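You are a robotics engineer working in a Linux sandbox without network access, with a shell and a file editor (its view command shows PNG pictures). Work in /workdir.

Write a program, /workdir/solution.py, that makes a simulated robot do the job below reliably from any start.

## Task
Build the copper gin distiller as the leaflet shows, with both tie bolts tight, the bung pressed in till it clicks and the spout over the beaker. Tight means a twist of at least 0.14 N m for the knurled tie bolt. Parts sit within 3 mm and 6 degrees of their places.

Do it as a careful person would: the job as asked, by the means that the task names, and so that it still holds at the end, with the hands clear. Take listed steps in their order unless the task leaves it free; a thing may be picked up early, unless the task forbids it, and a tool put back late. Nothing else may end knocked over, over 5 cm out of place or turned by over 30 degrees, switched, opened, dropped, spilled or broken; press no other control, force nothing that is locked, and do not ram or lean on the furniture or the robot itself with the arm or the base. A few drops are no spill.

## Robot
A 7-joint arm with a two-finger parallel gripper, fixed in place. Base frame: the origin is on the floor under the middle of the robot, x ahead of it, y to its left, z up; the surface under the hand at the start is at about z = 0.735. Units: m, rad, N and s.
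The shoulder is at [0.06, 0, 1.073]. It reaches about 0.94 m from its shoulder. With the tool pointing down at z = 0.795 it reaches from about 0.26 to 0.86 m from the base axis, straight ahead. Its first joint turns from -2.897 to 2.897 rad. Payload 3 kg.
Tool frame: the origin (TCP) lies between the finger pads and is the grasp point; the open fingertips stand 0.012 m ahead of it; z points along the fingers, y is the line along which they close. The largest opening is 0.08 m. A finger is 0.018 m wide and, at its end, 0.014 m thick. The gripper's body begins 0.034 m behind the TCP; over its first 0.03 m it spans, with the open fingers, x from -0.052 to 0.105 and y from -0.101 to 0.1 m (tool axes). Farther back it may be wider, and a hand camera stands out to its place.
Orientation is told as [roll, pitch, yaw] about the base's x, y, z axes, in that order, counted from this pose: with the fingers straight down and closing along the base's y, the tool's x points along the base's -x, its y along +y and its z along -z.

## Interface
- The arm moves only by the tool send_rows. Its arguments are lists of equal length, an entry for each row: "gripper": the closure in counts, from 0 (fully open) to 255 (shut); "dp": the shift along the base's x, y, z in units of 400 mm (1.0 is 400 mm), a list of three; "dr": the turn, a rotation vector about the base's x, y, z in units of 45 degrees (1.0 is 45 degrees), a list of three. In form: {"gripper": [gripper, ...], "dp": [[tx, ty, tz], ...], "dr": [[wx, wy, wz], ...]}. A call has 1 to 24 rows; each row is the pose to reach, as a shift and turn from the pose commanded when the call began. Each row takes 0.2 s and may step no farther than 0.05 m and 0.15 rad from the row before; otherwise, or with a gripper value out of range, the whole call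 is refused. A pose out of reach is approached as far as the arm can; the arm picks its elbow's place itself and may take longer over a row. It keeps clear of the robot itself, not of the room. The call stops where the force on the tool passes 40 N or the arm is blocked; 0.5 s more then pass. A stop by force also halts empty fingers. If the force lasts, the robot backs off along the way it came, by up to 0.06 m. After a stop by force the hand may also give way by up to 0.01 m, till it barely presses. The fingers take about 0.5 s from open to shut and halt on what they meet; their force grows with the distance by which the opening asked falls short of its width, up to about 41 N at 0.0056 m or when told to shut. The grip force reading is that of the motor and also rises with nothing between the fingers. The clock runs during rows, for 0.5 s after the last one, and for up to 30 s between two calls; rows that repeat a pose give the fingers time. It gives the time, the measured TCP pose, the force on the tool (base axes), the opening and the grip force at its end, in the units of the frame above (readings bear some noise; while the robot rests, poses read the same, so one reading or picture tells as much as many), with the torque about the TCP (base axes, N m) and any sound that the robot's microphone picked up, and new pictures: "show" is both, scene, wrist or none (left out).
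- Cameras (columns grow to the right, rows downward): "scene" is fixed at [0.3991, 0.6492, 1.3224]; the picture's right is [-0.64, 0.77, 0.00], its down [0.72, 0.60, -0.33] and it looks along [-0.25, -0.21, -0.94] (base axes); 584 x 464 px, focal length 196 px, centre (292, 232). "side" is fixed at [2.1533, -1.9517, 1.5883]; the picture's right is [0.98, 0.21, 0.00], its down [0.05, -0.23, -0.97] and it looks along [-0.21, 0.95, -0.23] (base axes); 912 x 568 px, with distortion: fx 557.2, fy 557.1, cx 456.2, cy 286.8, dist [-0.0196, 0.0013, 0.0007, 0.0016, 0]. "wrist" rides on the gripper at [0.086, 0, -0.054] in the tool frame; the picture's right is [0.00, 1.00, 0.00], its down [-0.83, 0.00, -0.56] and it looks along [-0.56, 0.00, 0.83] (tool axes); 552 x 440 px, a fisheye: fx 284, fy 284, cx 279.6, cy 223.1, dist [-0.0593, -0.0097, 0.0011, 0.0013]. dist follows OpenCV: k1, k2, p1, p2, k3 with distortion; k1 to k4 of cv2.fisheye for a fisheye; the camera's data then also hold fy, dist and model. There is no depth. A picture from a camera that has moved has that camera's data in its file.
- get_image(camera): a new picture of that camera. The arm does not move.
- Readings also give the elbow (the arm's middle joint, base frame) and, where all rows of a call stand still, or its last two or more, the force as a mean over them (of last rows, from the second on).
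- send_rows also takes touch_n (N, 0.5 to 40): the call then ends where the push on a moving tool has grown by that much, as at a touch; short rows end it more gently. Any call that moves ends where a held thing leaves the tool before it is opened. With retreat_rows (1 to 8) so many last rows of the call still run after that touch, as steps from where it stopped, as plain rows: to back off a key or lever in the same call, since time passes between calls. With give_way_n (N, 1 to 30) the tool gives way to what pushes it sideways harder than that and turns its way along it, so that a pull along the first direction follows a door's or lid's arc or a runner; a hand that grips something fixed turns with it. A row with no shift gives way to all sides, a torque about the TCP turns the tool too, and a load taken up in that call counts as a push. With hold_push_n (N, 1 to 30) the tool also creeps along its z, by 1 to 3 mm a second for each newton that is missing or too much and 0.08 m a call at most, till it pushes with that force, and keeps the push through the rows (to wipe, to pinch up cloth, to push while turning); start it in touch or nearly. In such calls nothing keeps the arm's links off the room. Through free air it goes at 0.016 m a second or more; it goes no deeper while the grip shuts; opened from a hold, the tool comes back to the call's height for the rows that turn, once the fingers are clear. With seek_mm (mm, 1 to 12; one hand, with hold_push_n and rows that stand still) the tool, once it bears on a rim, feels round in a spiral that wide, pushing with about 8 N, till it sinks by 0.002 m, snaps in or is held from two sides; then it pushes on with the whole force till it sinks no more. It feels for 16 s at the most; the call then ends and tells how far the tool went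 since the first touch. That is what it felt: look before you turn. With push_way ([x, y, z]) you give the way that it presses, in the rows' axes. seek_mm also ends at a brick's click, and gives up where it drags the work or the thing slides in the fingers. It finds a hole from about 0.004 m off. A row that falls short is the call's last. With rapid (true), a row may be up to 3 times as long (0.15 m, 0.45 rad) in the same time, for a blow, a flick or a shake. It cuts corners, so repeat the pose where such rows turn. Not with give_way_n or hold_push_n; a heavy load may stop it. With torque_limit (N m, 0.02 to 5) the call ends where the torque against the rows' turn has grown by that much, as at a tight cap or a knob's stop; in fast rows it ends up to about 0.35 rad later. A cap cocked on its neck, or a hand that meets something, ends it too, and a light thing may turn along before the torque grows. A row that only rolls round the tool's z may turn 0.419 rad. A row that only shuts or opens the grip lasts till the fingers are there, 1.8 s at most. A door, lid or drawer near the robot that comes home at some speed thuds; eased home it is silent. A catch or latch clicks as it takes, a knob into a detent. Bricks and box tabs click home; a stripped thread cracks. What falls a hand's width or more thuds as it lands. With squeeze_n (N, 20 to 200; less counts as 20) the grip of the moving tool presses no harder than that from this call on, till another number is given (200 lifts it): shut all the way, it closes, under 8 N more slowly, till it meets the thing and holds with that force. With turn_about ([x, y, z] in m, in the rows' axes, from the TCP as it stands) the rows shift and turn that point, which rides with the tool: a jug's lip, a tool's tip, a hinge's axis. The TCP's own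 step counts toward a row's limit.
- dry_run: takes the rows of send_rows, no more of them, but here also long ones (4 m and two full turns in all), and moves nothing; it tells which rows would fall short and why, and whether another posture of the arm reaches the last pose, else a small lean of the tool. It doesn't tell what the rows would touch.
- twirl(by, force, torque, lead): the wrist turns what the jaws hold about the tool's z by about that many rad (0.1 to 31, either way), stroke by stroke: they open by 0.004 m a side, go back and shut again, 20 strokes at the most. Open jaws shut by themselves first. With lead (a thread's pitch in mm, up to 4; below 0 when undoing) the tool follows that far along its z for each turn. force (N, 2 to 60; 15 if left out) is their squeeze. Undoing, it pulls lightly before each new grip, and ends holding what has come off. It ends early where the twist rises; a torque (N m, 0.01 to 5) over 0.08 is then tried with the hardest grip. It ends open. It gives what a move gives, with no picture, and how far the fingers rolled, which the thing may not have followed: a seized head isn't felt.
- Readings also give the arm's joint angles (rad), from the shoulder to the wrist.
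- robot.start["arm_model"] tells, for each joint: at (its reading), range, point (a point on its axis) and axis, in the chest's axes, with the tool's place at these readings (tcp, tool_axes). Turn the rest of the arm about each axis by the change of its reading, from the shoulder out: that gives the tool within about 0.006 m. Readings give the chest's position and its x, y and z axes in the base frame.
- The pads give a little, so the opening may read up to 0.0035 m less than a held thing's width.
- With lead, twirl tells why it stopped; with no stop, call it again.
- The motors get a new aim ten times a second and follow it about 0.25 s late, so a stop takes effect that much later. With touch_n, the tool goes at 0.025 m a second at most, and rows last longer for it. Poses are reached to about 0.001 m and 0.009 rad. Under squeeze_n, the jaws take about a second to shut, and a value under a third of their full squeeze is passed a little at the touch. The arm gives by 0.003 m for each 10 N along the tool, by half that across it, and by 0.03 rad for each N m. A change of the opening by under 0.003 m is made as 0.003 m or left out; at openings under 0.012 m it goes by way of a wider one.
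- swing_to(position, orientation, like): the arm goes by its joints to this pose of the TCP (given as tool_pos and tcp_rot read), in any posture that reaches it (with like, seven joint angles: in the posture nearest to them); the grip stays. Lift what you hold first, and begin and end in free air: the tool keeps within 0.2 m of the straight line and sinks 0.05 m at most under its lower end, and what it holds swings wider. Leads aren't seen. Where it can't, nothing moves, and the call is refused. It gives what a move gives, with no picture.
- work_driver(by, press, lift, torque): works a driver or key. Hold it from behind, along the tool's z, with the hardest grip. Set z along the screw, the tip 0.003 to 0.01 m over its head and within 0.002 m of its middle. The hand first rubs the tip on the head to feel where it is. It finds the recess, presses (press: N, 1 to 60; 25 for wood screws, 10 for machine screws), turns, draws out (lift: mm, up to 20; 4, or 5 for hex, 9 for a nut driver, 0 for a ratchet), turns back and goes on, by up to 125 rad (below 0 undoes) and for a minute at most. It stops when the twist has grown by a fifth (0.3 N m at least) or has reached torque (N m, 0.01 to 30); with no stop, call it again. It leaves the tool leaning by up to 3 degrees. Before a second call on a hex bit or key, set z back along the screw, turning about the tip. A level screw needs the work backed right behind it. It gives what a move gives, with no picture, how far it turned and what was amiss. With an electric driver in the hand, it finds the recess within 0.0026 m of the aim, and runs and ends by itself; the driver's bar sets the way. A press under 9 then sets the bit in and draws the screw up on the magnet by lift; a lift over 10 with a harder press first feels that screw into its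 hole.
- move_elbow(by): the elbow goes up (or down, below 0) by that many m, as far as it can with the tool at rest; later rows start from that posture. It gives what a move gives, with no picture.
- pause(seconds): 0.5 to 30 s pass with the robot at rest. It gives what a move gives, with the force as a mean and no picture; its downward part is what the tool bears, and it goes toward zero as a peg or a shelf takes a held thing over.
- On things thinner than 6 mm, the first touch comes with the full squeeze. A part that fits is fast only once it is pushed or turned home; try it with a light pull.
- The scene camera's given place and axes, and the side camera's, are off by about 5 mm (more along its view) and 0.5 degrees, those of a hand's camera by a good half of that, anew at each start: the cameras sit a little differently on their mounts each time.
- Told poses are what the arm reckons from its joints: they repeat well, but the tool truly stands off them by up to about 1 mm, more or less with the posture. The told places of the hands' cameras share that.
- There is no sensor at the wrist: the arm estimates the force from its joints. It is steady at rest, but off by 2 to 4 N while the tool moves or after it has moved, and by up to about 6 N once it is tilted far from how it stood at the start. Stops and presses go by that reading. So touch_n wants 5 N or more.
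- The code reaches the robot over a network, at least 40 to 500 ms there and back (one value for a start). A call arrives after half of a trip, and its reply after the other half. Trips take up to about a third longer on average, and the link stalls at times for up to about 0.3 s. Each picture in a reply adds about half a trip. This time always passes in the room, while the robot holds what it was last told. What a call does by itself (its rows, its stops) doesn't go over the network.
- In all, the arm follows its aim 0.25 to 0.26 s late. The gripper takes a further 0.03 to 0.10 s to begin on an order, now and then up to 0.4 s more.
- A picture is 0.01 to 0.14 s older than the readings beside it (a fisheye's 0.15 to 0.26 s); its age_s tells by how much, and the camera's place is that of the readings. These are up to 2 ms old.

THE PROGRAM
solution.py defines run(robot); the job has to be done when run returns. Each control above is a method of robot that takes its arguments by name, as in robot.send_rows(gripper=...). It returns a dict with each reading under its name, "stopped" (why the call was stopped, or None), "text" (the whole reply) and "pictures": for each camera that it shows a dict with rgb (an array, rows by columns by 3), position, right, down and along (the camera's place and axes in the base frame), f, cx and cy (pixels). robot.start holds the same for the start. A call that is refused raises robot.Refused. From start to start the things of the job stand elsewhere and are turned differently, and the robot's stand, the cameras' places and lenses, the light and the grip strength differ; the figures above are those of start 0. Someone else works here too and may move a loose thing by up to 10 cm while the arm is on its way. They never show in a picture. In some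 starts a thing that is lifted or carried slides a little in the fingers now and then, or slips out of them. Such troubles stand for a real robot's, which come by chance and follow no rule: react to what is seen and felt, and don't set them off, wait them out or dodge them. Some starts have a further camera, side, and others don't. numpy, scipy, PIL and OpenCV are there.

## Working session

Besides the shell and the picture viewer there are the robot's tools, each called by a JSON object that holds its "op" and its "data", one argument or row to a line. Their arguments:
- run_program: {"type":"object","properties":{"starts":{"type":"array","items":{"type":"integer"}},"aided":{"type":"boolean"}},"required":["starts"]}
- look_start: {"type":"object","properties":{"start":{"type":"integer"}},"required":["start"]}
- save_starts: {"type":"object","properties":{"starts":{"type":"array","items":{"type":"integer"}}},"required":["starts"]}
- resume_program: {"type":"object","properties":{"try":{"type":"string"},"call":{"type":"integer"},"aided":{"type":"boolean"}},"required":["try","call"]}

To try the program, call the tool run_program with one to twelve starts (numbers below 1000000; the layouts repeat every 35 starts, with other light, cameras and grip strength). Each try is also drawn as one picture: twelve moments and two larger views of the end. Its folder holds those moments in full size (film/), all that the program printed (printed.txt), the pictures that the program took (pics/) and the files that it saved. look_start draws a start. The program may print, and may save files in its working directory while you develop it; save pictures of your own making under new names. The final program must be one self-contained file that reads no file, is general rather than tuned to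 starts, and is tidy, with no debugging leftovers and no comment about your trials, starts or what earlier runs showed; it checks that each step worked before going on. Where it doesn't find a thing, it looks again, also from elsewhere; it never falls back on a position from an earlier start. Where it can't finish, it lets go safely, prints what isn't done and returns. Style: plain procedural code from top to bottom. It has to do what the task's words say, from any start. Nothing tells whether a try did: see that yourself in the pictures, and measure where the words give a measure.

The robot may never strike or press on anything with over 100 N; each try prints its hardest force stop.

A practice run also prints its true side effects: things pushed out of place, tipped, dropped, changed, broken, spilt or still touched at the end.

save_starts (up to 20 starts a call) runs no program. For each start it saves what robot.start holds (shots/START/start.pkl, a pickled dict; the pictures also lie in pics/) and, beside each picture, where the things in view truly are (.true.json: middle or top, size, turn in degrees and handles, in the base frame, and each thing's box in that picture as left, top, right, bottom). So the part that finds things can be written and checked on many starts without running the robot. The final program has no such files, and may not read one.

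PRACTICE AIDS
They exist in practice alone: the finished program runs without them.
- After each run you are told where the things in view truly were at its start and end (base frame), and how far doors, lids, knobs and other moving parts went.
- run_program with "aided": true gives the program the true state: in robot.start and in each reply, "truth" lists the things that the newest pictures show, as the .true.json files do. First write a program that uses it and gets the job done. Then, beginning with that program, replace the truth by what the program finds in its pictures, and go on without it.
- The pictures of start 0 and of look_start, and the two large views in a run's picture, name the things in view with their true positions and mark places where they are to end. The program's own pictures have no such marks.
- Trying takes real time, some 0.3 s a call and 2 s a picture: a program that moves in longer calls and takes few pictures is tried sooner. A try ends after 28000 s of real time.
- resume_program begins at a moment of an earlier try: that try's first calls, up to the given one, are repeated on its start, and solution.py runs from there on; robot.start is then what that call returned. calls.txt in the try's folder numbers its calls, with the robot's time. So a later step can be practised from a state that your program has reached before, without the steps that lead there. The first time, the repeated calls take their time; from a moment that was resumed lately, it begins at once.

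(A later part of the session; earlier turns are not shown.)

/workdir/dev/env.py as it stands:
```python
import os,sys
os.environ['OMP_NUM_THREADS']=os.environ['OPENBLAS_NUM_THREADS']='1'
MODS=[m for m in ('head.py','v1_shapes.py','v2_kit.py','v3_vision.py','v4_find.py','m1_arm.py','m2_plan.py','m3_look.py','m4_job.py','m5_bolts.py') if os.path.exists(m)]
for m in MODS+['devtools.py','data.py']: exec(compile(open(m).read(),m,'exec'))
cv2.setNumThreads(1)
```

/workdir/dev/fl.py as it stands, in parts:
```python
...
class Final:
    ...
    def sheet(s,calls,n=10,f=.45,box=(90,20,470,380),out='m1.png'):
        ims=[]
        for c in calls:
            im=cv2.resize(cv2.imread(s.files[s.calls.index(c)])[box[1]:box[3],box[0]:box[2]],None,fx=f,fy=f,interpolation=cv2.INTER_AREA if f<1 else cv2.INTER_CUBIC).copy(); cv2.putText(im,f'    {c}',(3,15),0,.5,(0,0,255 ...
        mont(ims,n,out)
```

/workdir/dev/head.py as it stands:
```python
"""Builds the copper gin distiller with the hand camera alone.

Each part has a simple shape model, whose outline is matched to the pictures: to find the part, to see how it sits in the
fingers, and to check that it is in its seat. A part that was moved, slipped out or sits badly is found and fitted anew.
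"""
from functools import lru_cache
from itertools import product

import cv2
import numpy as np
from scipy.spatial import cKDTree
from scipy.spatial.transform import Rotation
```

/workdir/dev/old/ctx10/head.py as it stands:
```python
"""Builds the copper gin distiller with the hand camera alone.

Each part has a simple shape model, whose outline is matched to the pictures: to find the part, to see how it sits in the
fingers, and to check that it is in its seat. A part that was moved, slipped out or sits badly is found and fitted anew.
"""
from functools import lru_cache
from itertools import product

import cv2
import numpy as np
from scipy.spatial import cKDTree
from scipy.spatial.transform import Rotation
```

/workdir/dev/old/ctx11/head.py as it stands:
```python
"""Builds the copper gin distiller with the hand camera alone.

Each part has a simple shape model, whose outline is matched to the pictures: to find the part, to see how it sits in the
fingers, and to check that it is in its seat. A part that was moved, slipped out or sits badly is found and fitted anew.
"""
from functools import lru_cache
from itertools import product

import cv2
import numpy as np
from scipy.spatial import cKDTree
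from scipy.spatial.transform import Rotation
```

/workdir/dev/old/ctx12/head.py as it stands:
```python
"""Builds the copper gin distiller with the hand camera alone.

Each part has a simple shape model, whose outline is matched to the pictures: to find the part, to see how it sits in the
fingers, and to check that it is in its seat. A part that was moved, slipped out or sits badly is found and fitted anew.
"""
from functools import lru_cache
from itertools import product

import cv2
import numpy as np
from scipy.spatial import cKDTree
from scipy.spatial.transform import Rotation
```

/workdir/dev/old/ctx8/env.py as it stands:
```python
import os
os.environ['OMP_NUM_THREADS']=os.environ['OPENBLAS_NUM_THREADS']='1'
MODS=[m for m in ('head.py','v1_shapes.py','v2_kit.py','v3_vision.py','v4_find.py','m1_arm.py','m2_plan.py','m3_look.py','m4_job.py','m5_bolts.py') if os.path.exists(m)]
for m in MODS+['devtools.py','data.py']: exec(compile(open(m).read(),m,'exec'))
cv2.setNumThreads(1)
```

```bash
cd /workdir/dev; cp ../solution.py old/final_033.py; mkdir -p old/ctx13; cp head.py v?_*.py m?_*.py old/ctx13/; ls ../runs/033_start55 ../runs/033_start55/film; timeout 500 python kn2.py 033_start55 033_start36 033_start37 033_start39 033_start44 033_start128 2>&1 | tail -90
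```

```text
../runs/033_start55:
calls.txt
film
film.png
pics
printed.txt
solution.py

../runs/033_start55/film:
00_0s.png
01_58s.png
02_103s.png
03_236s.png
04_368s.png
05_567s.png
06_820s.png
07_1021s.png
08_1264s.png
09_1651s.png
10_2032s.png
11_2451s.png
033_start55 0 z 79.0>78.6 dphi -174 dur [6.7, 6.8, 6.8, 11.7, 11.7] | z 78.6>78.7 dphi -7 dur [12.1, 25.7, 11.5, 11.8, 11.2] | z 78.4>78.6 dphi 5 dur [15.8, 8.3, 11.8, 11.5, 11.6]
033_start55 1 z 79.1>78.7 dphi 132 dur [6.7, 7.0, 16.5, 11.6, 11.5] | z 78.6>78.7 dphi 85 dur [11.7, 11.9, 11.9, 12.0, 11.2] | z 78.9>78.9 dphi 13 dur [12.6, 11.6, 24.6, 11.6, 11.3]
033_start36 0 z 79.5>78.5 dphi -133 dur [6.6, 6.7, 6.6, 6.9, 7.2] | z 78.5>78.2 dphi 72 dur [6.9, 8.2, 7.5, 12.3, 11.3] | z 78.3>78.3 dphi 42 dur [17.4, 13.1, 12.7, 11.4, 12.9]
033_start36 1 z 79.6>78.3 dphi -179 dur [6.6, 6.7, 6.9, 7.7, 9.3] | z 78.4>78.3 dphi -167 dur [8.4, 13.4, 8.1, 11.4, 12.2] | z 78.4>78.3 dphi 7 dur [13.0, 12.5, 15.2, 11.9, 12.9]
033_start37 0 z 79.4>78.3 dphi -52 dur [7.5, 7.2, 7.5, 7.5, 14.6] | z 78.0>78.4 dphi -55 dur [7.6, 16.4, 15.5, 12.3, 11.6] | z 78.3>78.2 dphi -0 dur [8.4, 16.4, 8.4, 12.0, 12.0]
033_start37 1 z 79.4>78.9 dphi 64 dur [7.3, 7.1, 7.0, 10.0, 15.0] | z 78.4>78.4 dphi 159 dur [16.2, 17.0, 15.1, 12.0, 12.1] | z 78.6>78.6 dphi 112 dur [15.2, 16.7, 7.5, 12.0, 13.0]
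033_start39 0 z 79.4>78.5 dphi -126 dur [7.1, 6.8, 7.2, 6.8, 8.0] | z 78.6>78.0 dphi -155 dur [6.9, 16.2, 12.7, 11.7, 11.8] | z 78.2>78.1 dphi -34 dur [13.2, 13.5, 17.5, 12.0, 11.9]
033_start39 1 z 79.3>78.4 dphi 6 dur [6.8, 6.9, 6.9, 7.8, 15.6] | z 78.5>78.2 dphi 38 dur [9.0, 8.9, 7.4, 12.0, 11.4] | z 78.1>78.0 dphi 4 dur [8.4, 16.0, 17.2, 11.7, 12.1]
033_start44 0 z 80.5>79.5 dphi -107 dur [7.2, 7.2, 7.7, 7.3, 7.3] | z 79.6>78.2 dphi -97 dur [6.6, 6.7, 6.6, 7.0, 6.7] | z 78.4>77.9 dphi -167 dur [6.9, 15.9, 15.6, 11.8, 11.2] | z 77.9>77.7 dphi -26 dur [11.8, 11.6, 11.9, 11.5, 11.1]
033_start44 1 z 79.2>78.3 dphi -120 dur [6.9, 7.0, 6.6, 7.1, 8.1] | z 78.3>77.9 dphi 161 dur [8.4, 16.7, 12.9, 11.0, 11.4] | z 78.2>77.7 dphi -37 dur [16.1, 11.7, 7.5, 11.9, 11.3]
033_start128 0 z 78.9>78.2 dphi -67 dur [6.6, 6.6, 6.9, 7.2, 12.4] | z 78.2>78.1 dphi -15 dur [7.5, 13.6, 14.5, 11.5, 11.6] | z 78.4>78.0 dphi 12 dur [15.8, 13.5, 7.8, 11.7, 11.5]
033_start128 1 z 79.0>78.4 dphi -116 dur [6.5, 6.6, 6.5, 14.8, 11.7] | z 78.5>78.3 dphi -176 dur [13.6, 11.7, 23.6, 11.7, 11.6] | z 78.2>78.2 dphi 52 dur [12.5, 15.8, 7.5, 11.3, 11.9]
```

View /workdir/runs/033_start55/film.png

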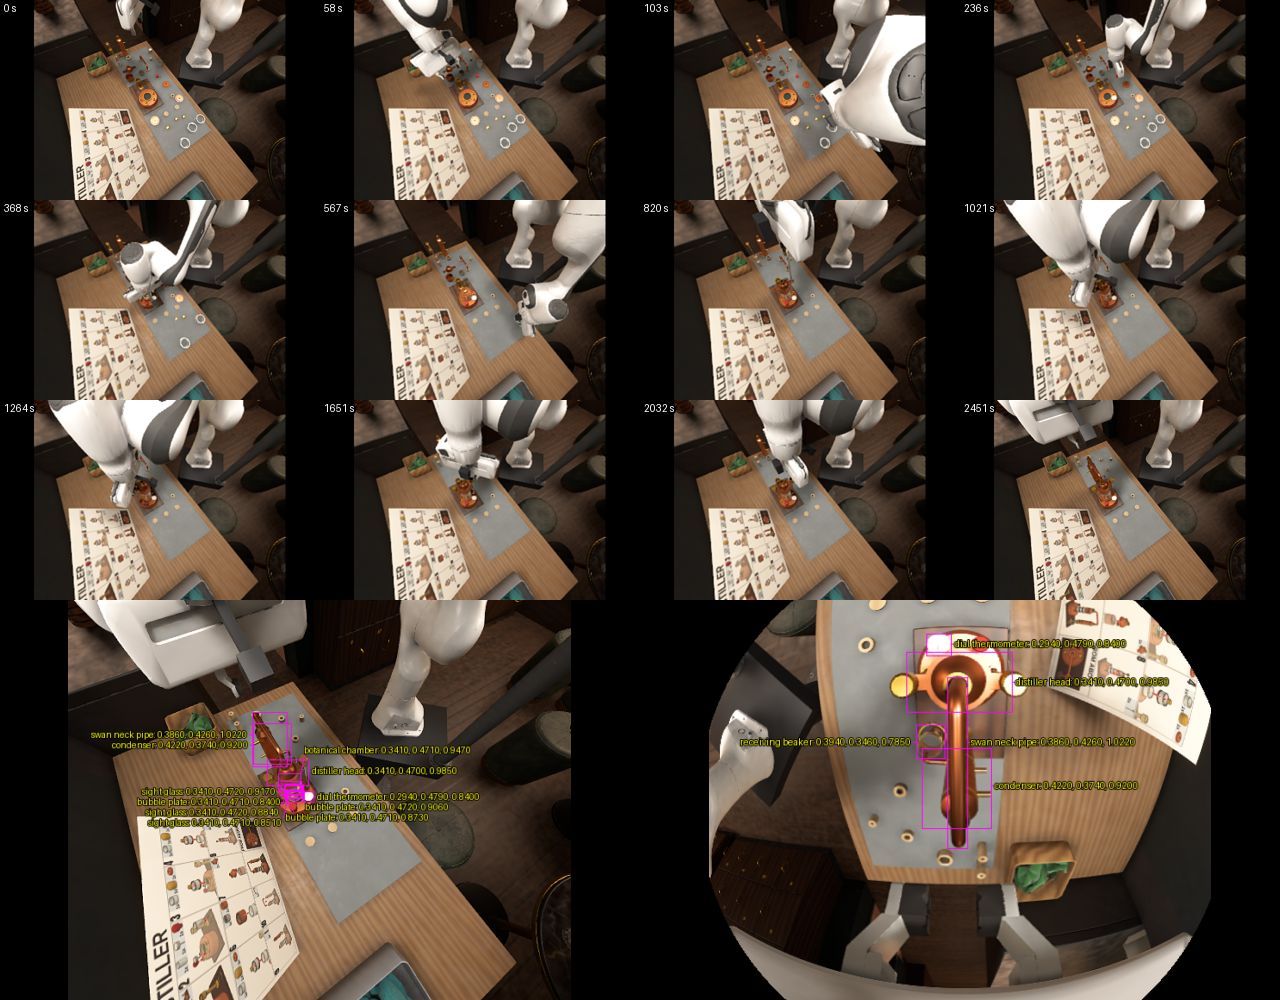

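View /workdir/runs/033_start128/film.png

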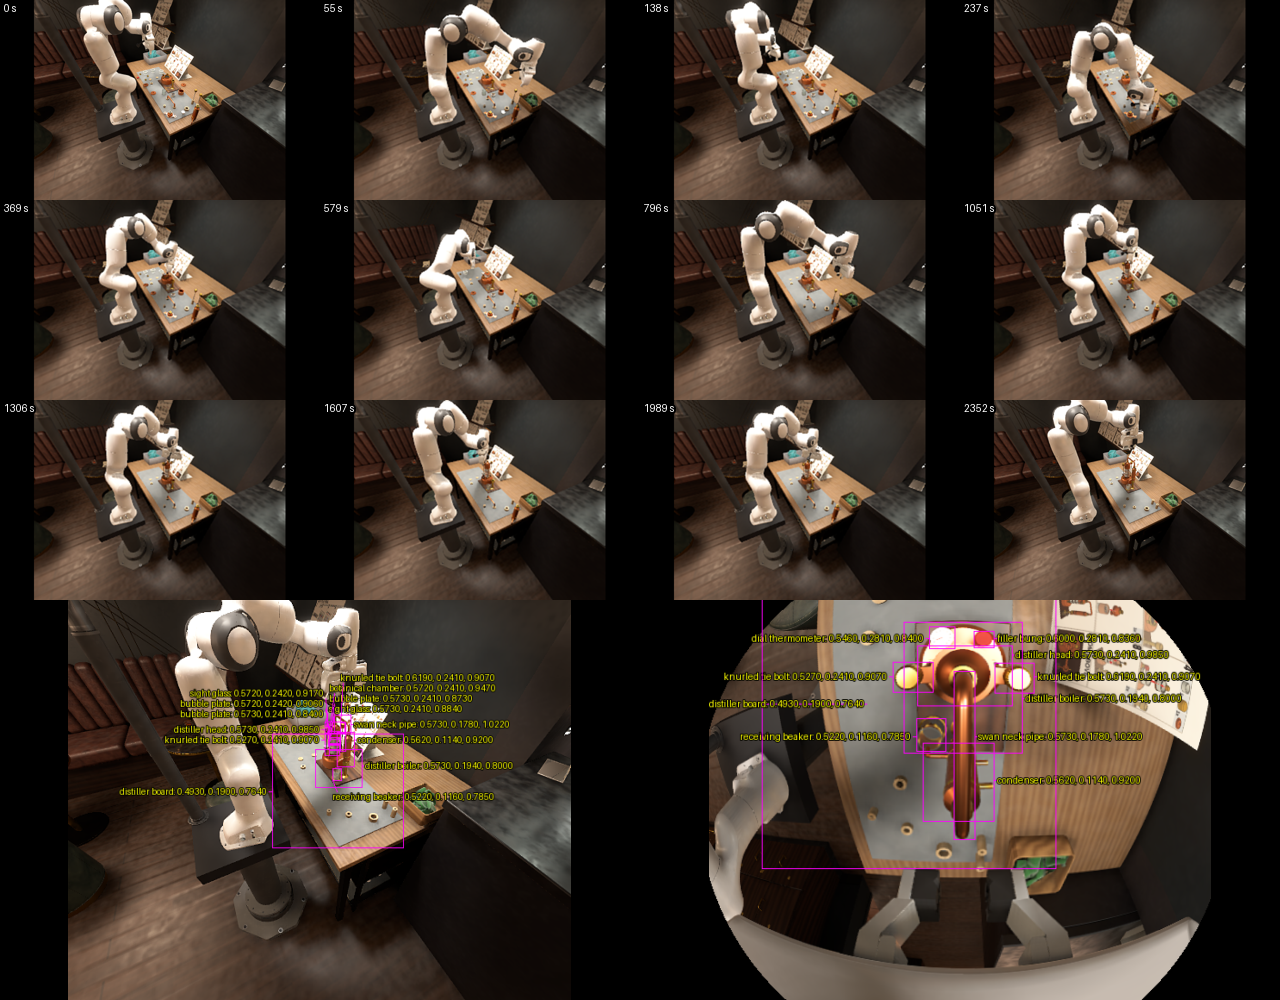

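```bash
cd /workdir/dev; python - <<'E'
from PIL import Image
out=Image.new('RGB',(1280,1000))
for k,s in enumerate((36,37,39,44)):
    im=Image.open(f'../runs/033_start{s}/film.png').crop((700,600,1220,1000)).resize((640,492))
    out.paste(im,(640*(k%2),500*(k//2)))
out.save('/tmp/ends.png')
E
for s in 55 36 37 39 44 128; do echo $s; grep -n -i -E "click|crack|thud" ../runs/033_start$s/calls.txt | head; done; tail -5 ../runs/033_start128/calls.txt; cat m4_job.py
```

```text
55
36
37
39
44
128
987 2347.4 s send_rows
988 2348.3 s send_rows
989 2350.1 s send_rows
990 2350.1 s get_image
991 2351.9 s send_rows

# ---------------------------------------------------------------- taking and placing

SQUEEZE = 30
# The leaflet's steps: the part, what takes it, its seat on that, how deep it goes in, and how far it stays proud (mm).
TIER = [('cap', 'plate', (0, 0, 13), 10.7), ('glass', 'plate', (0, 0, 9), 4)]
STEPS = [('beaker', 'base', (*RING, 14), 4), ('thermometer', 'base', (*WELL, 78), 24), ('bung', 'base', (*PORT, 79.8), 12, 7),
         ('plate', 'base', (0, 0, 84.2), 4), *TIER,
         ('plate', 'glass', (0, 0, 24.1), 4), *TIER,
         ('plate', 'glass', (0, 0, 24.1), 4), *TIER,
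         ('chamber', 'glass', (0, 0, 24.1), 4), ('basket', 'chamber', (0, 0, 8), 32, 14), ('head', 'chamber', (0, 0, 36), 4),
         *[('bolt', 'base head', (*nut, 77), 152, 8.5) for nut in NUTS],
         ('condenser', 'base', (*POST, 89.2), 21), ('pipe', 'head condenser', (0, 0, 29.5), 14.5)]


def centred(kind, hold):
    """A part's pose in the tool's axes once the pads have closed on it."""
    x, _, z = inverse(hold)[:3, 3]
    point, line = np.array([0, 0, z]), hold[:3, 2]
    if kind == 'pipe':
        point, line = (point + [np.copysign(0.0625, x), 0, 0], line) if abs(x) > 0.03 else ([0, 0, 0.0515], hold[:3, 0])
    R = turn_between(line, line * [1, 0, 1]) @ hold[:3, :3]
    return pose(carry(hold, point) * [1, 0, 1] - R @ point, R)


def holds(thing):
    return abs(STATE['gap'] - thing['width'] + 0.0005) < 0.0035


def take(robot, thing, grip, direct):
    """Pick a part up, to seat it directly or only to move it; False if it is no longer there or the fingers missed it."""
    opening = thing['width'] + SPARE
    set_jaws(robot, opening)
    if not travel(robot, backed(thing['T'] @ grip, STANDOFF)):
        STATE['failed'].append(thing['T'] @ grip)
        return False
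    if not confirm(thing, snap(robot)):
        return False
    move(robot, backed(thing['T'] @ grip, 0.03), 0.02)
    if not move(robot, thing['T'] @ grip, 0.005, 1, touch_n=8)['stopped']:
        if confirm(thing, snap(robot)) and np.linalg.norm((thing['T'] @ grip - STATE['tool'])[:3, 3]) > 0.0008:
            move(robot, thing['T'] @ grip, 0.002, 1, touch_n=8)
        thing.update(hold=inverse(STATE['tool']) @ thing['T'], doubt=thing['T'][2, 2] < 0.8)
        set_jaws(robot, 0, 2, squeeze_n=SQUEEZE)
        if direct:
            thing['hold'] = centred(thing['kind'], thing['hold'])
        else:
            thing['width'] = max(STATE['gap'], 0.006)
        lift = 0.025 * UP
        if thing['T'][2, 2] > 0.97:
            lift = thing['T'][:3, 2] * (thing.get('sunk', 0.05 if thing['kind'] == 'bolt' else 0.015) + 0.01)
        if holds(thing) and not move(robot, shifted(STATE['tool'], lift), 0.008)['stopped']:
            return True
        set_jaws(robot, opening)
    STATE['failed'].append(thing['T'] @ grip)
    move(robot, backed(STATE['tool'], STANDOFF), 0.02)
    return False


def gauge_hold(thing, view, doubt):
    """Measure how the part sits in the fingers, where it may have slid down or swung. In doubt, the view counts for more.
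    False if the view doesn't show it about there."""
    kind, tool = thing['kind'], STATE['tool']
    T, axes = tool @ thing['hold'], tool[:3, :3]
    lever = middle(kind, T) - tool[:3, 3]
    moves = np.block([[axes, np.cross(axes.T, lever).T], [np.zeros((3, 3)), axes]])
    slide = np.r_[axes @ (axes[2] * [1, 0, 1]), 0, 0, 0] * 0.002
    spin = np.r_[np.cross(T[:3, 2], lever), T[:3, 2]] * 0.03 * (kind in ('head', 'condenser', 'pipe'))
    shift = 0.0006 if doubt else 0.00015
    swing = (0.002 if doubt or kind in ('pipe', 'condenser') else 0.0002) / max(0.03, np.linalg.norm(lever))
    roll = (0.1 if doubt else 0.03) if kind == 'pipe' else 0.005
    loose = np.c_[moves * [shift, 0.0004, shift, roll, swing, 0.005], slide, spin]
    if kind == 'bolt':
        kind, loose = 'knob', np.c_[np.r_[axes * shift, np.zeros((3, 3))], slide]
    bonus = 1.12 if thing['doubt'] else 1.04 if doubt else 1.2
    thing['score'], T = refit(kind, T, [view], loose, [(other['kind'], other['T']) for other in built()], bonus)
    if thing['score'] < (0.18 if doubt else 0.28):
        return False
    if kind == 'condenser':
        T = align_spout(T, [view])
    thing.update(T=T, hold=inverse(tool) @ T, doubt=False)
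    return True


def gauge_still(view, supports, held=None):
    """Measure, from the arm's present posture, where the still is and where the parts are that take the next one."""
    def screens(thing):
        return [(other['kind'], other['T']) for other in built() + [held] if other and other is not thing]
    base = built()[0]
    T = fit('base', base['T'], [view], (0.001, 0.001, 0.0007, 0, 0, 0.001), (3, 2, 2), screens(base))
    score, pushed = refit('base', T, [view], np.diag([0.004, 0.004, 0.0005, 0, 0, 0.05]), screens(base))
    if score > 0.12 + judge('base', T, [view], 0, screens(base)):
        report('PUSHED', score, dict(T=pushed))
        T = pushed
    change = T @ inverse(base['T'])
    for thing in built():
        thing['T'] = change @ thing['T']
    for thing in supports:
        if thing is not base:
            freedom = (0.0006, 0.0006, 0.0002, 0, 0, 0.01 * (thing['kind'] not in ROUND))
            thing['T'] = fit(thing['kind'], thing['T'], [view], freedom, (3, 2, 2), screens(thing))


def seat_of(step):
    """Where a step's part belongs, going by the latest poses of what takes it."""
    base, supports = built()[0]['T'], [thing['T'] for thing in step['on']]
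    place, R = supports[0][:3, 3] + base[:3, :3] @ step['at'], base[:3, :3]
    if step['kind'] in ('plate', 'glass', 'chamber', 'head'):
        inward = (base[:3, 3] - place) * [1, 1, 0]
        place += inward * min(0.8, 0.0009 / (np.linalg.norm(inward) + 1e-9))
    if step['kind'] == 'bolt' and len(supports) > 1:
        ears = carry(supports[1], [(x / 1000, y / 1000, 0.01) for x, y in NUTS])
        R = turn_between(UP, ears[np.linalg.norm(ears - place, axis=1).argmin()] - place) @ R
    if step['kind'] == 'pipe':
        span = (supports[1] - supports[0])[:3, 3] * [1, 1, 0]
        place, R = place + span / 2, turn_z(np.arctan2(span[1], span[0]))
    return pose(place, R @ turn_z(step['spin']))


def rest_of(step):
    """Where a step's part is to be let go."""
    return shifted(seat_of(step), step['proud'] * UP)


def over_seat(thing, step):
    return np.linalg.norm((thing['T'] - seat_of(step))[:2, 3]) < 0.02


def tool_at(thing, step, height, aside=(0, 0)):
    """The tool's pose when the held part is so high over its seat and so far aside. A bolt pivots in the head's ear."""
    lean = turn_between(UP, [-aside[0], -aside[1], 0.15 - height]) if step['depth'] - height > 0.1 else np.eye(3)
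    return seat_of(step) @ pose([*aside, height], lean) @ inverse(thing['hold'])


def choose_spin(thing, step):
    """Turn the seat about its axis, as far as the part allows, to suit the hand and the arm. False if no way fits."""
    kind = thing['kind']
    spins = np.arange(0, 2 * np.pi, np.pi / 36 if kind in ROUND else 2 * np.pi if kind == 'condenser' else np.pi)
    tools = seat_of({**step, 'spin': 0}) @ pose(step['proud'] * UP, turn_z(spins)) @ inverse(thing['hold'])
    cost = strain(tools, (step['depth'] + 0.025) * UP, thing['width'] + 0.008, cloud(others(thing)))
    cost += 0.05 * np.abs(postures(tools)[0] - STATE['q']).max(1)
    if step['depth'] > 0.1:
        cost -= 2 * tools[:, :3, 0] @ unit(built()[0]['T'][:3, :3] @ step['at'] * [1, 1, 0])
    step['spin'] = spins[cost.argmin()]
    return np.isfinite(cost.min())


def aim(robot, thing, step, height, aside=(0, 0), doubt=False):
    """Measure the held part and its seat anew, and bring it so high over the seat. False if that fails."""
    if not holds(thing):
        return False
    view = snap(robot)
    if not (gauge_hold(thing, view, doubt or thing['doubt']) or gauge_hold(thing, view, True)):
        return False
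    gauge_still(view, step['on'], thing)
    return move(robot, tool_at(thing, step, height, aside), 0.005, 1, touch_n=8)['stopped'] != 'out of reach' and holds(thing)


def enter(robot, thing, step, mouth, enough, floor, bears=True):
    """Lower the held part from just over a hole's mouth toward the floor (heights over its seat), trying again in
    widening rings round it till the part gets low enough and, if it should, bears on something there."""
    rings = [turn_z(np.radians([0, 180, 60, 240, 120, 300]) + 0.5 * k)[:, :2, 0] * 0.0015 * (k + 1) for k in range(2)]
    in_vain = 0
    for tries, aside in enumerate(np.vstack([np.zeros((2, 2)), *rings[:1 if step['on'][0]['kind'] == 'sheath' else 2]])):
        if in_vain == 2 or not aim(robot, thing, step, mouth + 0.002, aside, doubt=tries % 6 == 1):
            return False
        touched = move(robot, tool_at(thing, step, floor, aside), 0.0015, touch_n=6)['stopped']
        in_vain += not touched
        short = (STATE['tool'] @ thing['hold'] - seat_of(step))[2, 3]
        report(thing['kind'], 'short', short, bool(touched))
        if short < enough and (touched or not bears) or not holds(thing):
            return holds(thing)
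        move(robot, shifted(STATE['tool'], (mouth + 0.004 - short) * UP), 0.004, 1)
    return False


def put(robot, thing, step):
    """Carry the held part to its seat and lower it in; there, turn the condenser's spout over the beaker once more.
    False if the part would not go in, or if it slipped out on the way."""
    kind, depth, proud = thing['kind'], step['depth'], step['proud']
    if not (choose_spin(thing, step) and travel(robot, tool_at(thing, step, depth + 0.025), thing)
            and aim(robot, thing, step, depth + 0.005)):
        return False
    if depth > 0.1:
        home = (enter(robot, thing, step, depth, depth - 0.009, depth - 0.012, False) and aim(robot, thing, step, 0.07)
                and aim(robot, thing, step, 0.018) and enter(robot, thing, step, 0.0125, 0.011, 0.0025))
    elif kind in ('basket', 'bolt'):
        home = enter(robot, thing, step, depth, proud + 0.005, proud - 0.0015, False)
    else:
        home = enter(robot, thing, step, depth, proud + min(0.6 * (depth - proud), 0.005), proud - 0.008)
    if home and kind == 'condenser':
        aim(robot, thing, step, 0)
    if not home and holds(thing):
        move(robot, tool_at(thing, step, depth + 0.025), 0.008, touch_n=10)
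    return home


def let_go(robot, thing, upward=False):
    thing['T'] = STATE['tool'] @ thing['hold']
    set_jaws(robot, thing['width'] + 0.008)
    move(robot, shifted(STATE['tool'], 0.04 * UP) if upward else backed(STATE['tool'], 0.05), 0.01, 1)


def set_down(robot, thing):
    """Put the held part on a free place; if it comes near upright there, then exactly so."""
    hull = SHAPES[thing['kind']]['hull']
    for _ in range(4):
        goal = choose_release(thing)
        if goal is None or STATE['gap'] < 0.002:
            break
        if travel(robot, shifted(goal, 0.04 * UP), thing):
            height = height_over_ground((goal @ thing['hold'])[None], hull)[0]
            if gauge_hold(thing, snap(robot), True) and thing['T'][2, 2] > 0.96:
                goal = pose(goal[:3, 3], turn_between(thing['T'][:3, 2], UP) @ STATE['tool'][:3, :3])
                goal[2, 3] += height - height_over_ground((goal @ thing['hold'])[None], hull)[0]
                move(robot, shifted(goal, 0.02 * UP), 0.005, touch_n=8)
            move(robot, shifted(goal, -0.002 * UP), 0.003, 2, touch_n=6)
            break
        STATE['failed'].append(goal)
    report('set down', thing['kind'], goal is not None, dict(T=STATE['tool'] @ thing['hold']))
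    let_go(robot, thing)


def offset(kind, T, seat):
    """How far the farthest point of a part is from where its seat would have it."""
    hull = SHAPES[kind]['hull']
    if kind in ROUND:
        seat = seat @ pose(rotation=turn_z(heading(inverse(seat) @ T)))
    seats = [seat, seat @ pose(rotation=turn_z(np.pi))][:1 + (kind in ('head', 'pipe'))]
    return min(np.linalg.norm(carry(T, hull) - carry(place, hull), axis=1).max() for place in seats)


def seated(robot, thing, step, views):
    """Whether the views show a part, which has left the fingers, in its seat; if so it counts to the still. A bolt also
    has to stand as low as in its nut, and the bung has to click home."""
    kind, screens = thing['kind'], screens_for(thing)
    seat = shifted(seat_of(step), step['proud'] * (kind != 'basket') * UP)
    freedom = (0.001, 0.001, 0.002 if kind == 'bung' else 0.0002, 0, 0, 0.03 * (kind not in ROUND))
    start = pose([*thing['T'][:2, 3], seat[2, 3]], seat[:3, :3]) if offset(kind, thing['T'], seat) < 0.02 else seat
    sitting = refit(kind, start, views, np.diag(freedom), screens, 1.1)[1]
    if kind == 'condenser':
        sitting = align_spout(sitting, views)
    score = judge(kind, sitting, views, 0, screens)
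    best, free = refit(kind, sitting, views, freedom_of(kind, sitting, 0.002, 0.04), screens)
    report(kind, 'placed', score, dict(T=sitting), 'free', best, dict(T=free), offset(kind, sitting, seat), offset(kind, free, seat))
    least, play = KIT[kind][3], 0.0055 if kind == 'pipe' else 0.0035
    if not (best > least and offset(kind, free, seat) < 0.8 * play
            or score > max(least, 0.8 * best) and offset(kind, sitting, seat) < play):
        return False
    THINGS[:] = others(thing) + [thing]
    thing.update(T=sitting, placed=True, views=[])
    if kind == 'bolt':
        thing['placed'] = 0.005 < (reach_knob(robot, thing) or 0) < 0.0103
    if kind == 'bung':
        thing['placed'] = press_bung(robot, thing, step)
    return thing['placed']


def press_bung(robot, bung, step):
    """Press the bung home with the shut fingertips, harder each time, till it is heard or felt to have clicked."""
    tools = seat_of(step) @ pose([0, 0, 0.0257 + 0.012], [leaning(yaw, 0) for yaw in np.arange(0, 6.2, 0.26)])
    cost = strain(tools, 0.04 * UP, 0, cloud(others(bung))) + 0.3 * np.abs(postures(tools)[0] - STATE['q']).max(1)
    home = tools[cost.argmin()]
    set_jaws(robot, 0)
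    if not travel(robot, shifted(home, 0.04 * UP)):
        return False
    for force in (20, 28, 36):
        move(robot, shifted(home, 0.012 * UP), 0.01)
        reply = move(robot, shifted(home, -0.014 * UP), 0.0014, touch_n=force)
        report('bung', (STATE['tool'] - home)[2, 3], reply.get('heard'))
        clicked = bool(reply.get('heard')) or abs((STATE['tool'] - home)[2, 3]) < 0.001
        if clicked:
            break
    move(robot, shifted(home, 0.04 * UP), 0.01)
    bung['T'] = seat_of(step)
    return clicked


def fit_part(robot, thing, step, grip, direct):
    """One try at a part. True if it sits in its seat; else its pose is the last one known, and the fingers are empty."""
    if not take(robot, thing, grip, direct):
        return False
    step['misses'] = 0
    if direct and put(robot, thing, step):
        let_go(robot, thing, STATE['tool'][2, 2] < -0.7)
        return step['on'][0]['kind'] != 'sheath' and seated(robot, thing, step, [snap(robot)])
    set_jaws(robot, 0, 2)
    if STATE['gap'] > 0.002:
        set_down(robot, thing)
    else:
        report('LOST', thing['kind'], dict(T=STATE['tool'] @ thing['hold']))
        print(f"The {thing['kind']} slipped out of the fingers.")
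        let_go(robot, thing)
    return False


def make_room(robot, thing, step):
    """Move off a loose part that keeps the hand from a thing, and find it again. False if there is none to move."""
    tree, choices = cKDTree(cloud([thing])), []
    near = [other for other in others(thing, *built())
            if other['kind'] in KIT.keys() - HOLDERS.keys() and tree.query(cloud([other]))[0].min() < 0.12]
    if not np.isfinite(choose_pinch(thing, *near)[0]):
        return False
    for other in near:
        cost, grip, other['width'] = choose_pinch(other)
        if np.isfinite(cost):
            choices.append((min(choose_pinch(thing, other)[0], 50) + 100 * tree.query(cloud([other]))[0].min(), other, grip))
    if choices:
        _, other, grip = min(choices, key=lambda choice: choice[0])
        report('make room', other['kind'])
        fit_part(robot, other, step, grip, False)
        THINGS[:] = others(other)
        look_for(robot, other['kind'], [other['T']])
    return bool(choices)


def nudge(robot, thing):
    """Push a part that the hand can't take a little way out into the open. False if the fingers can't get at it."""
    stroke = choose_nudge(thing)
    if stroke is None:
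        return False
    set_jaws(robot, 0)
    STATE['failed'].append(stroke[0])
    if travel(robot, backed(stroke[0], STANDOFF)):
        if not move(robot, stroke[0], 0.005, touch_n=8)['stopped']:
            move(robot, stroke[1], 0.004, touch_n=10)
        move(robot, backed(STATE['tool'], STANDOFF), 0.02)
    report('nudged', thing['kind'], dict(T=stroke[0]), dict(T=stroke[1]))
    return True


def next_seat(thing, on, at, depth, proud=0):
    """The figures of the seat into which a part is to go. A stray bolt first goes back into a free holder,
    from where it can be taken end on and straight."""
    supports = [[other for other in built() if other['kind'] == name][-1] for name in on.split()]
    if thing and thing['kind'] == 'bolt' and holder_of('bolt', thing['T']) is None:
        tree = cKDTree(cloud(others(thing)))
        holder = max(in_holders('bolt'), key=lambda T: tree.query(carry(T, 0.12 * UP))[0])
        supports, at, depth, proud = [dict(kind='sheath', T=holder)], (0, 0, 0), 50, 20
    return dict(on=supports, at=np.array(at) / 1000, depth=depth / 1000, proud=proud / 1000, spin=0)


def do_step(robot, kind, *figures):
    """Fit one part, finding and taking it anew where it was moved, fell or does not sit right. False if that keeps failing."""
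    thing, step = None, dict(next_seat(None, *figures), kind=kind, misses=0)
    for _ in range(18):
        seat = rest_of(step)
        loose = [thing] if thing else [other for other in THINGS if other['kind'] == kind and not other.get('placed')]
        guesses = [seat]
        if loose:
            ways = [(choose_grip(other, rest_of({**step, **next_seat(other, *figures)})), other) for other in loose]
            (cost, grip, width), thing = min(ways, key=lambda way: way[0][0] + np.linalg.norm((way[1]['T'] - seat)[:2, 3]))
            direct = np.isfinite(cost) and step['misses'] % 3 < 2
            if not direct:
                cost, grip, width = choose_pinch(thing)
            if not np.isfinite(cost) and make_room(robot, thing, step):
                continue
            thing['width'] = width
            step.update(next_seat(thing, *figures), misses=step['misses'] + 1)
            if not np.isfinite(cost):
                step['misses'] -= nudge(robot, thing)
            elif fit_part(robot, thing, step, grip, direct):
                return True
            step.update(next_seat(None, *figures))
            if over_seat(thing, step) and seated(robot, thing, step, look_round(robot, kind, seat)):
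                return True
            THINGS[:], guesses = others(thing), [thing['T'], seat]
        print(f'Looking for the {kind} again.')
        thing = look_for(robot, kind, guesses)
        if not (thing or loose) or step['misses'] > 4:
            return False
        if thing and over_seat(thing, step):
            thing['sunk'] = step['depth']
            if seated(robot, thing, step, thing['views']):
                return True
    return False
```

View /tmp/ends.png

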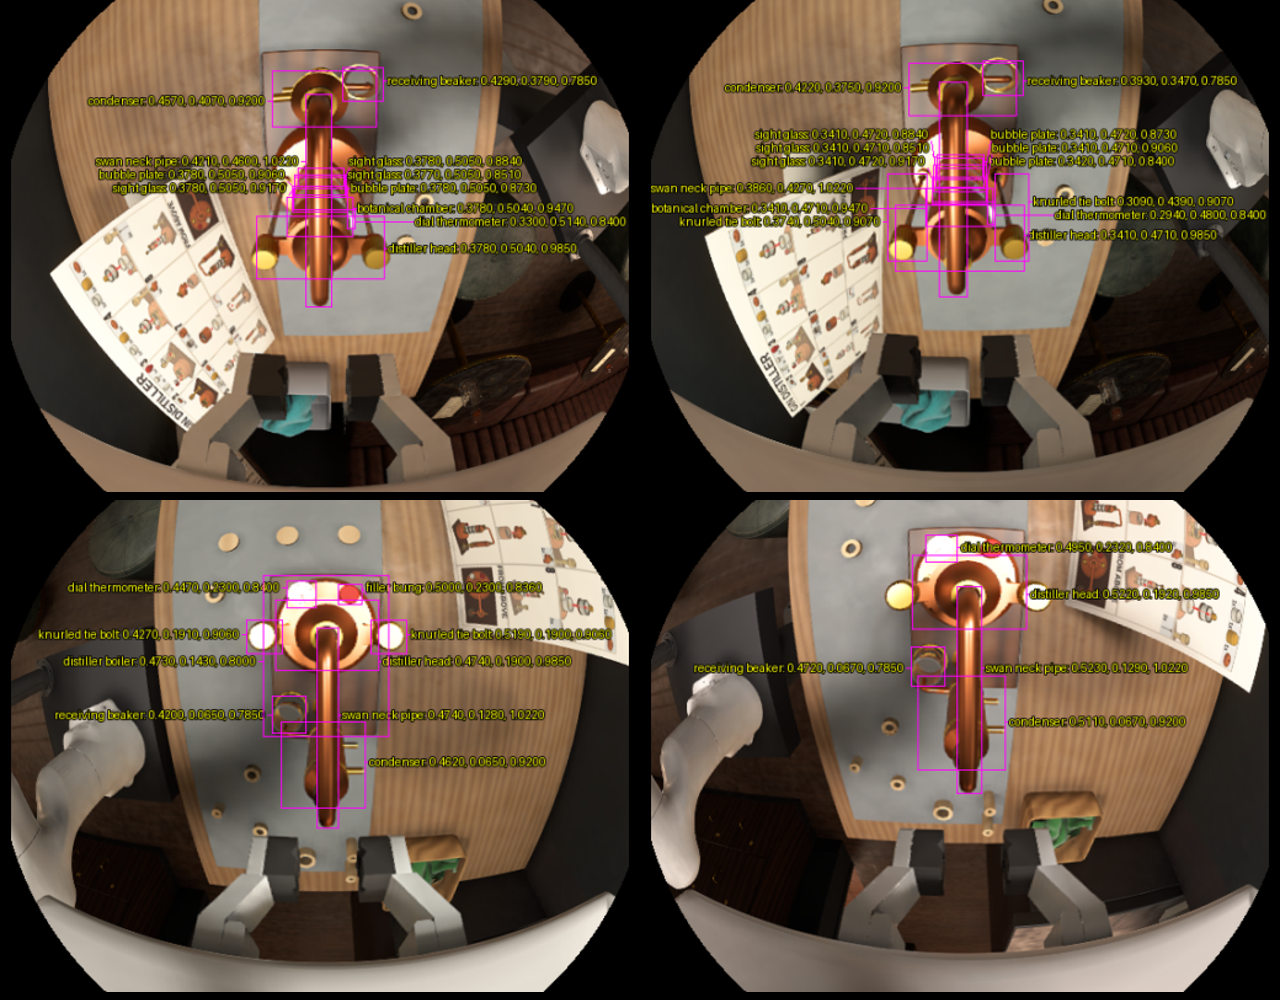

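```bash
cd /workdir/dev; cat fl.py; grep -n "def align_spout" -A32 v3_vision.py v4_find.py | head -60; sed -n '905,991p' ../runs/033_start128/calls.txt | awk '{printf "%s:%s:%s  ", $1,$2,$4}'
```

```text
exec(open('env.py').read())
def report(*a): pass
class Final:
    def __init__(s,name):
        s.dir='../runs/'+name
        s.files=sorted(glob.glob(s.dir+'/pics/*_wrist.png'),key=lambda f:int(f.split('/')[-1].split('_')[0]))[1:]
        s.calls=[int(l.split()[0]) for l in open(s.dir+'/calls.txt') if 'get_image' in l]
    def view(s,c,gap=0.08): v=loadview(s.files[s.calls.index(c)],gap); v['call']=c; return v
    def setup(s):
        STATE['lens']=np.eye(4); STATE['balance']=np.ones(3); vs=[s.view(c) for c in s.calls[:18]]
        _,STATE['mat']=find_base(vs[:3],TABLE+MAT_HEIGHT); STATE['mat']=calibrate(STATE['mat'],vs[3:8])
        STATE['mat']=B=fit('base',STATE['mat'],vs,(0.01,0.01,0.01,0,0,0.05),(3,3)+(2,)*8,lens=True); balance_white(vs)
        THINGS[:]=[dict(kind='base',T=B),dict(kind='holders',T=B),dict(kind='counter',T=B@pose(COUNTER)),dict(kind='box',T=B@pose([.482,.2,-.009]))]
    def sheet(s,calls,n=10,f=.45,box=(90,20,470,380),out='m1.png'):
        ims=[]
        for c in calls:
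            im=cv2.resize(cv2.imread(s.files[s.calls.index(c)])[box[1]:box[3],box[0]:box[2]],None,fx=f,fy=f,interpolation=cv2.INTER_AREA if f<1 else cv2.INTER_CUBIC).copy(); cv2.putText(im,f'    {c}',(3,15),0,.5,(0,0,255),1); ims.append(im)
        mont(ims,n,out)
v4_find.py:213:def align_spout(T, views):
v4_find.py-214-    """The condenser's pose, turned about its axis to where the views show its spout."""
v4_find.py-215-    spin = np.r_[np.cross(T[:3, 2], middle('spout', T) - T[:3, 3]), T[:3, 2]]
v4_find.py-216-    return refit('spout', T, views, 0.05 * spin[:, None], [('condenser', T)])[1]
905:2199.9:send_rows  906:2199.9:get_image  907:2201.7:send_rows  908:2203.8:send_rows  909:2204.8:send_rows  910:2207.1:send_rows  911:2209.2:send_rows  912:2210.4:send_rows  913:2210.4:get_image  914:2212.1:send_rows  915:2214.1:send_rows  916:2214.1:get_image  917:2215.9:send_rows  918:2217.3:send_rows  919:2220.9:send_rows  920:2222.3:send_rows  921:2222.3:get_image  922:2225.4:send_rows  923:2225.5:get_image  924:2228.0:send_rows  925:2230.7:send_rows  926:2232.8:send_rows  927:2232.8:get_image  928:2235.4:send_rows  929:2236.7:send_rows  930:2238.5:send_rows  931:2238.5:get_image  932:2240.5:send_rows  933:2241.7:send_rows  934:2244.1:send_rows  935:2245.5:send_rows  936:2245.6:get_image  937:2246.9:send_rows  938:2249.1:send_rows  939:2249.1:get_image  940:2250.7:send_rows  941:2252.1:send_rows  942:2253.1:send_rows  943:2254.5:send_rows  944:2256.9:send_rows  945:2258.9:send_rows  946:2260.1:send_rows  947:2260.1:get_image  948:2262.6:send_rows  949:2264.6:send_rows  950:2265.7:send_rows  951:2265.8:get_image  952:2268.7:send_rows  953:2271.3:send_rows  954:2273.6:send_rows  955:2275.1:swing_to  956:2276.3:send_rows  957:2276.3:get_image  958:2295.9:send_rows  959:2297.9:send_rows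  960:2299.1:send_rows  961:2299.1:get_image  962:2301.6:send_rows  963:2303.6:send_rows  964:2304.8:send_rows  965:2304.8:get_image  966:2307.8:send_rows  967:2310.3:send_rows  968:2312.7:send_rows  969:2313.8:send_rows  970:2313.9:get_image  971:2322.7:send_rows  972:2324.1:send_rows  973:2325.3:send_rows  974:2325.3:get_image  975:2326.9:send_rows  976:2328.8:send_rows  977:2328.9:get_image  978:2330.5:send_rows  979:2331.8:send_rows  980:2334.5:send_rows  981:2336.6:send_rows  982:2337.8:send_rows  983:2337.8:get_image  984:2341.2:send_rows  985:2341.2:get_image  986:2343.6:send_rows  987:2347.4:send_rows  988:2348.3:send_rows  989:2350.1:send_rows  990:2350.1:get_image  991:2351.9:send_rows  
```

```bash
cd /workdir/dev; python - <<'E'
exec(open('fl.py').read())
F=Final('033_start128')
F.sheet([913,916,921,923,927,931,936,951,983,985,990,970],4,1.0,(110,20,450,380),'m1.png')
E
```

```text
(no output)
```

View /workdir/dev/m1.png

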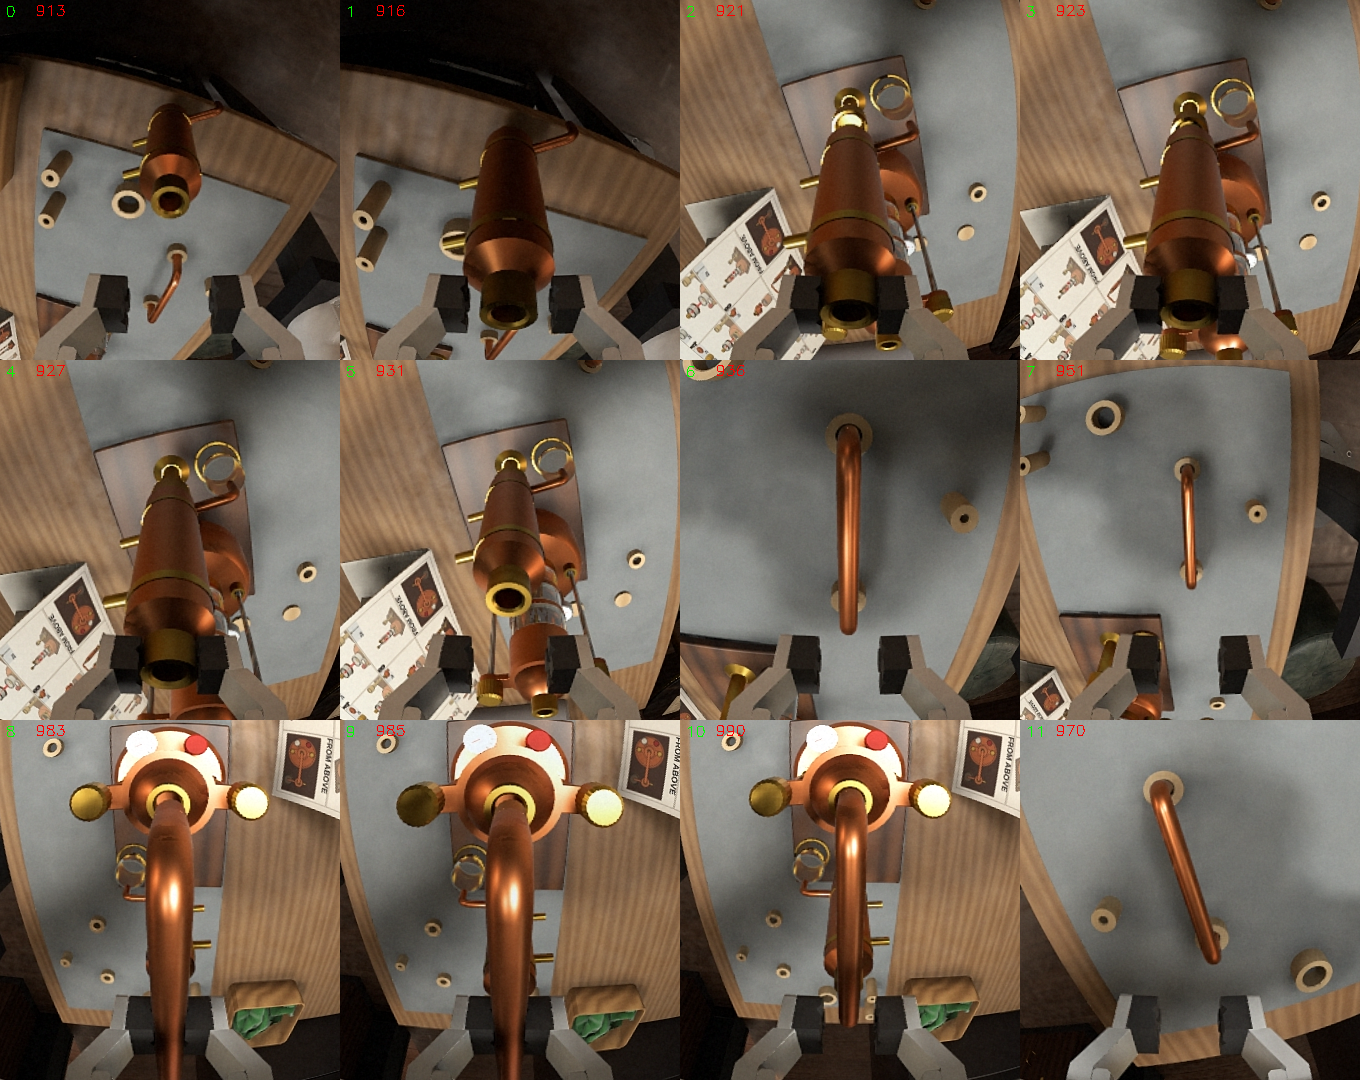

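```bash
cd /workdir/dev; grep -n "^def draw" -A22 env.py; grep -n "^def refit" -A26 v3_vision.py v4_find.py; grep -n "^def fit" -A60 v3_vision.py | head -90; grep -n "spout" v2_kit.py v1_shapes.py v3_vision.py v4_find.py m3_look.py
```

```text
v4_find.py:201:def refit(kind, T, views, moves, screens=(), bonus=1.04):
v4_find.py-202-    """The best match of a part within about three times the moves from pose T, and its score by edges alone.
v4_find.py-203-    The match nearest to T gets the bonus."""
v4_find.py-204-    poses, draws = scatter(kind, T, moves, 2500)
v4_find.py-205-    scores = rate(kind, poses, views, 0.0012, 100, 0) - 0.002 * (draws ** 2).sum(1)
v4_find.py-206-    found = [fit(kind, T, views, moves * 0.5, (4, 3, 2, 2, 2), screens)]
v4_find.py-207-    found += [fit(kind, poses[k], views, moves, (4, 3, 2, 2, 2), screens, made=draws[k]) for k in np.argsort(-scores)[:9:3]]
v4_find.py-208-    scores = np.array([judge(kind, match, views, 0, screens) for match in found])
v4_find.py-209-    best = (scores * [bonus, 1, 1, 1]).argmax()
v4_find.py-210-    return scores[best], found[best]
v4_find.py-211-
v4_find.py-212-
v4_find.py-213-def align_spout(T, views):
v4_find.py-214-    """The condenser's pose, turned about its axis to where the views show its spout."""
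v4_find.py-215-    spin = np.r_[np.cross(T[:3, 2], middle('spout', T) - T[:3, 3]), T[:3, 2]]
v4_find.py-216-    return refit('spout', T, views, 0.05 * spin[:, None], [('condenser', T)])[1]
214:def fit(kind, T, views, freedom=(0.005, 0.005, 0.003, 0.2, 0.2, 0.2), reaches=(4, 3, 3, 2, 2, 2), screens=(), lens=False, made=0):
215-    """The pose near T whose outline lies best on the views' edges. Freedom is how far it may shift and turn
216-    (six sizes, or a matrix with such moves as its columns); made is how much of each move it took to get to T.
217-    With lens, the camera's seat on the hand is fitted too."""
218-    moves = np.diag(freedom) if np.ndim(freedom) == 1 else np.asarray(freedom)
219-    seat = np.array([0.004] * 3 + [0.006] * 3) * lens
220-    total = np.r_[np.zeros(moves.shape[1]) + made, np.zeros(6)]
221-    for reach in reaches:
222-        H, g, centre = np.eye(len(total)), -total, carry(T, SHAPES[kind]['middle'])
223-        for view in views:
224-            points, miss, rates, weight = edge_misses(kind, T, view, reach, screens)
225-            eye = camera(view)
226-            J = np.hstack([np.hstack([rates, np.cross(points - centre, rates)]) @ moves,
227-                           -seat * np.hstack([rates @ eye[:3, :3], np.cross(points - eye[:3, 3], rates) @ eye[:3, :3]])])
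228-            H, g = H + 0.4 * (J.T * weight) @ J, g + 0.4 * (J.T * weight) @ miss
229-        step = np.linalg.solve(H, g)
230-        total, change = total + step, moves @ step[:-6]
231-        T = pose(centre + change[:3], turn(change[3:])) @ shifted(T, -centre)
232-        STATE['lens'] = STATE['lens'] @ pose(seat[:3] * step[-6:-3], turn(seat[3:] * step[-3:]))
233-    return T
234-
v2_kit.py:25:    spout=make_shape(rods=SPOUT),
v4_find.py:213:def align_spout(T, views):
v4_find.py:214:    """The condenser's pose, turned about its axis to where the views show its spout."""
v4_find.py:215:    spin = np.r_[np.cross(T[:3, 2], middle('spout', T) - T[:3, 3]), T[:3, 2]]
v4_find.py:216:    return refit('spout', T, views, 0.05 * spin[:, None], [('condenser', T)])[1]
```

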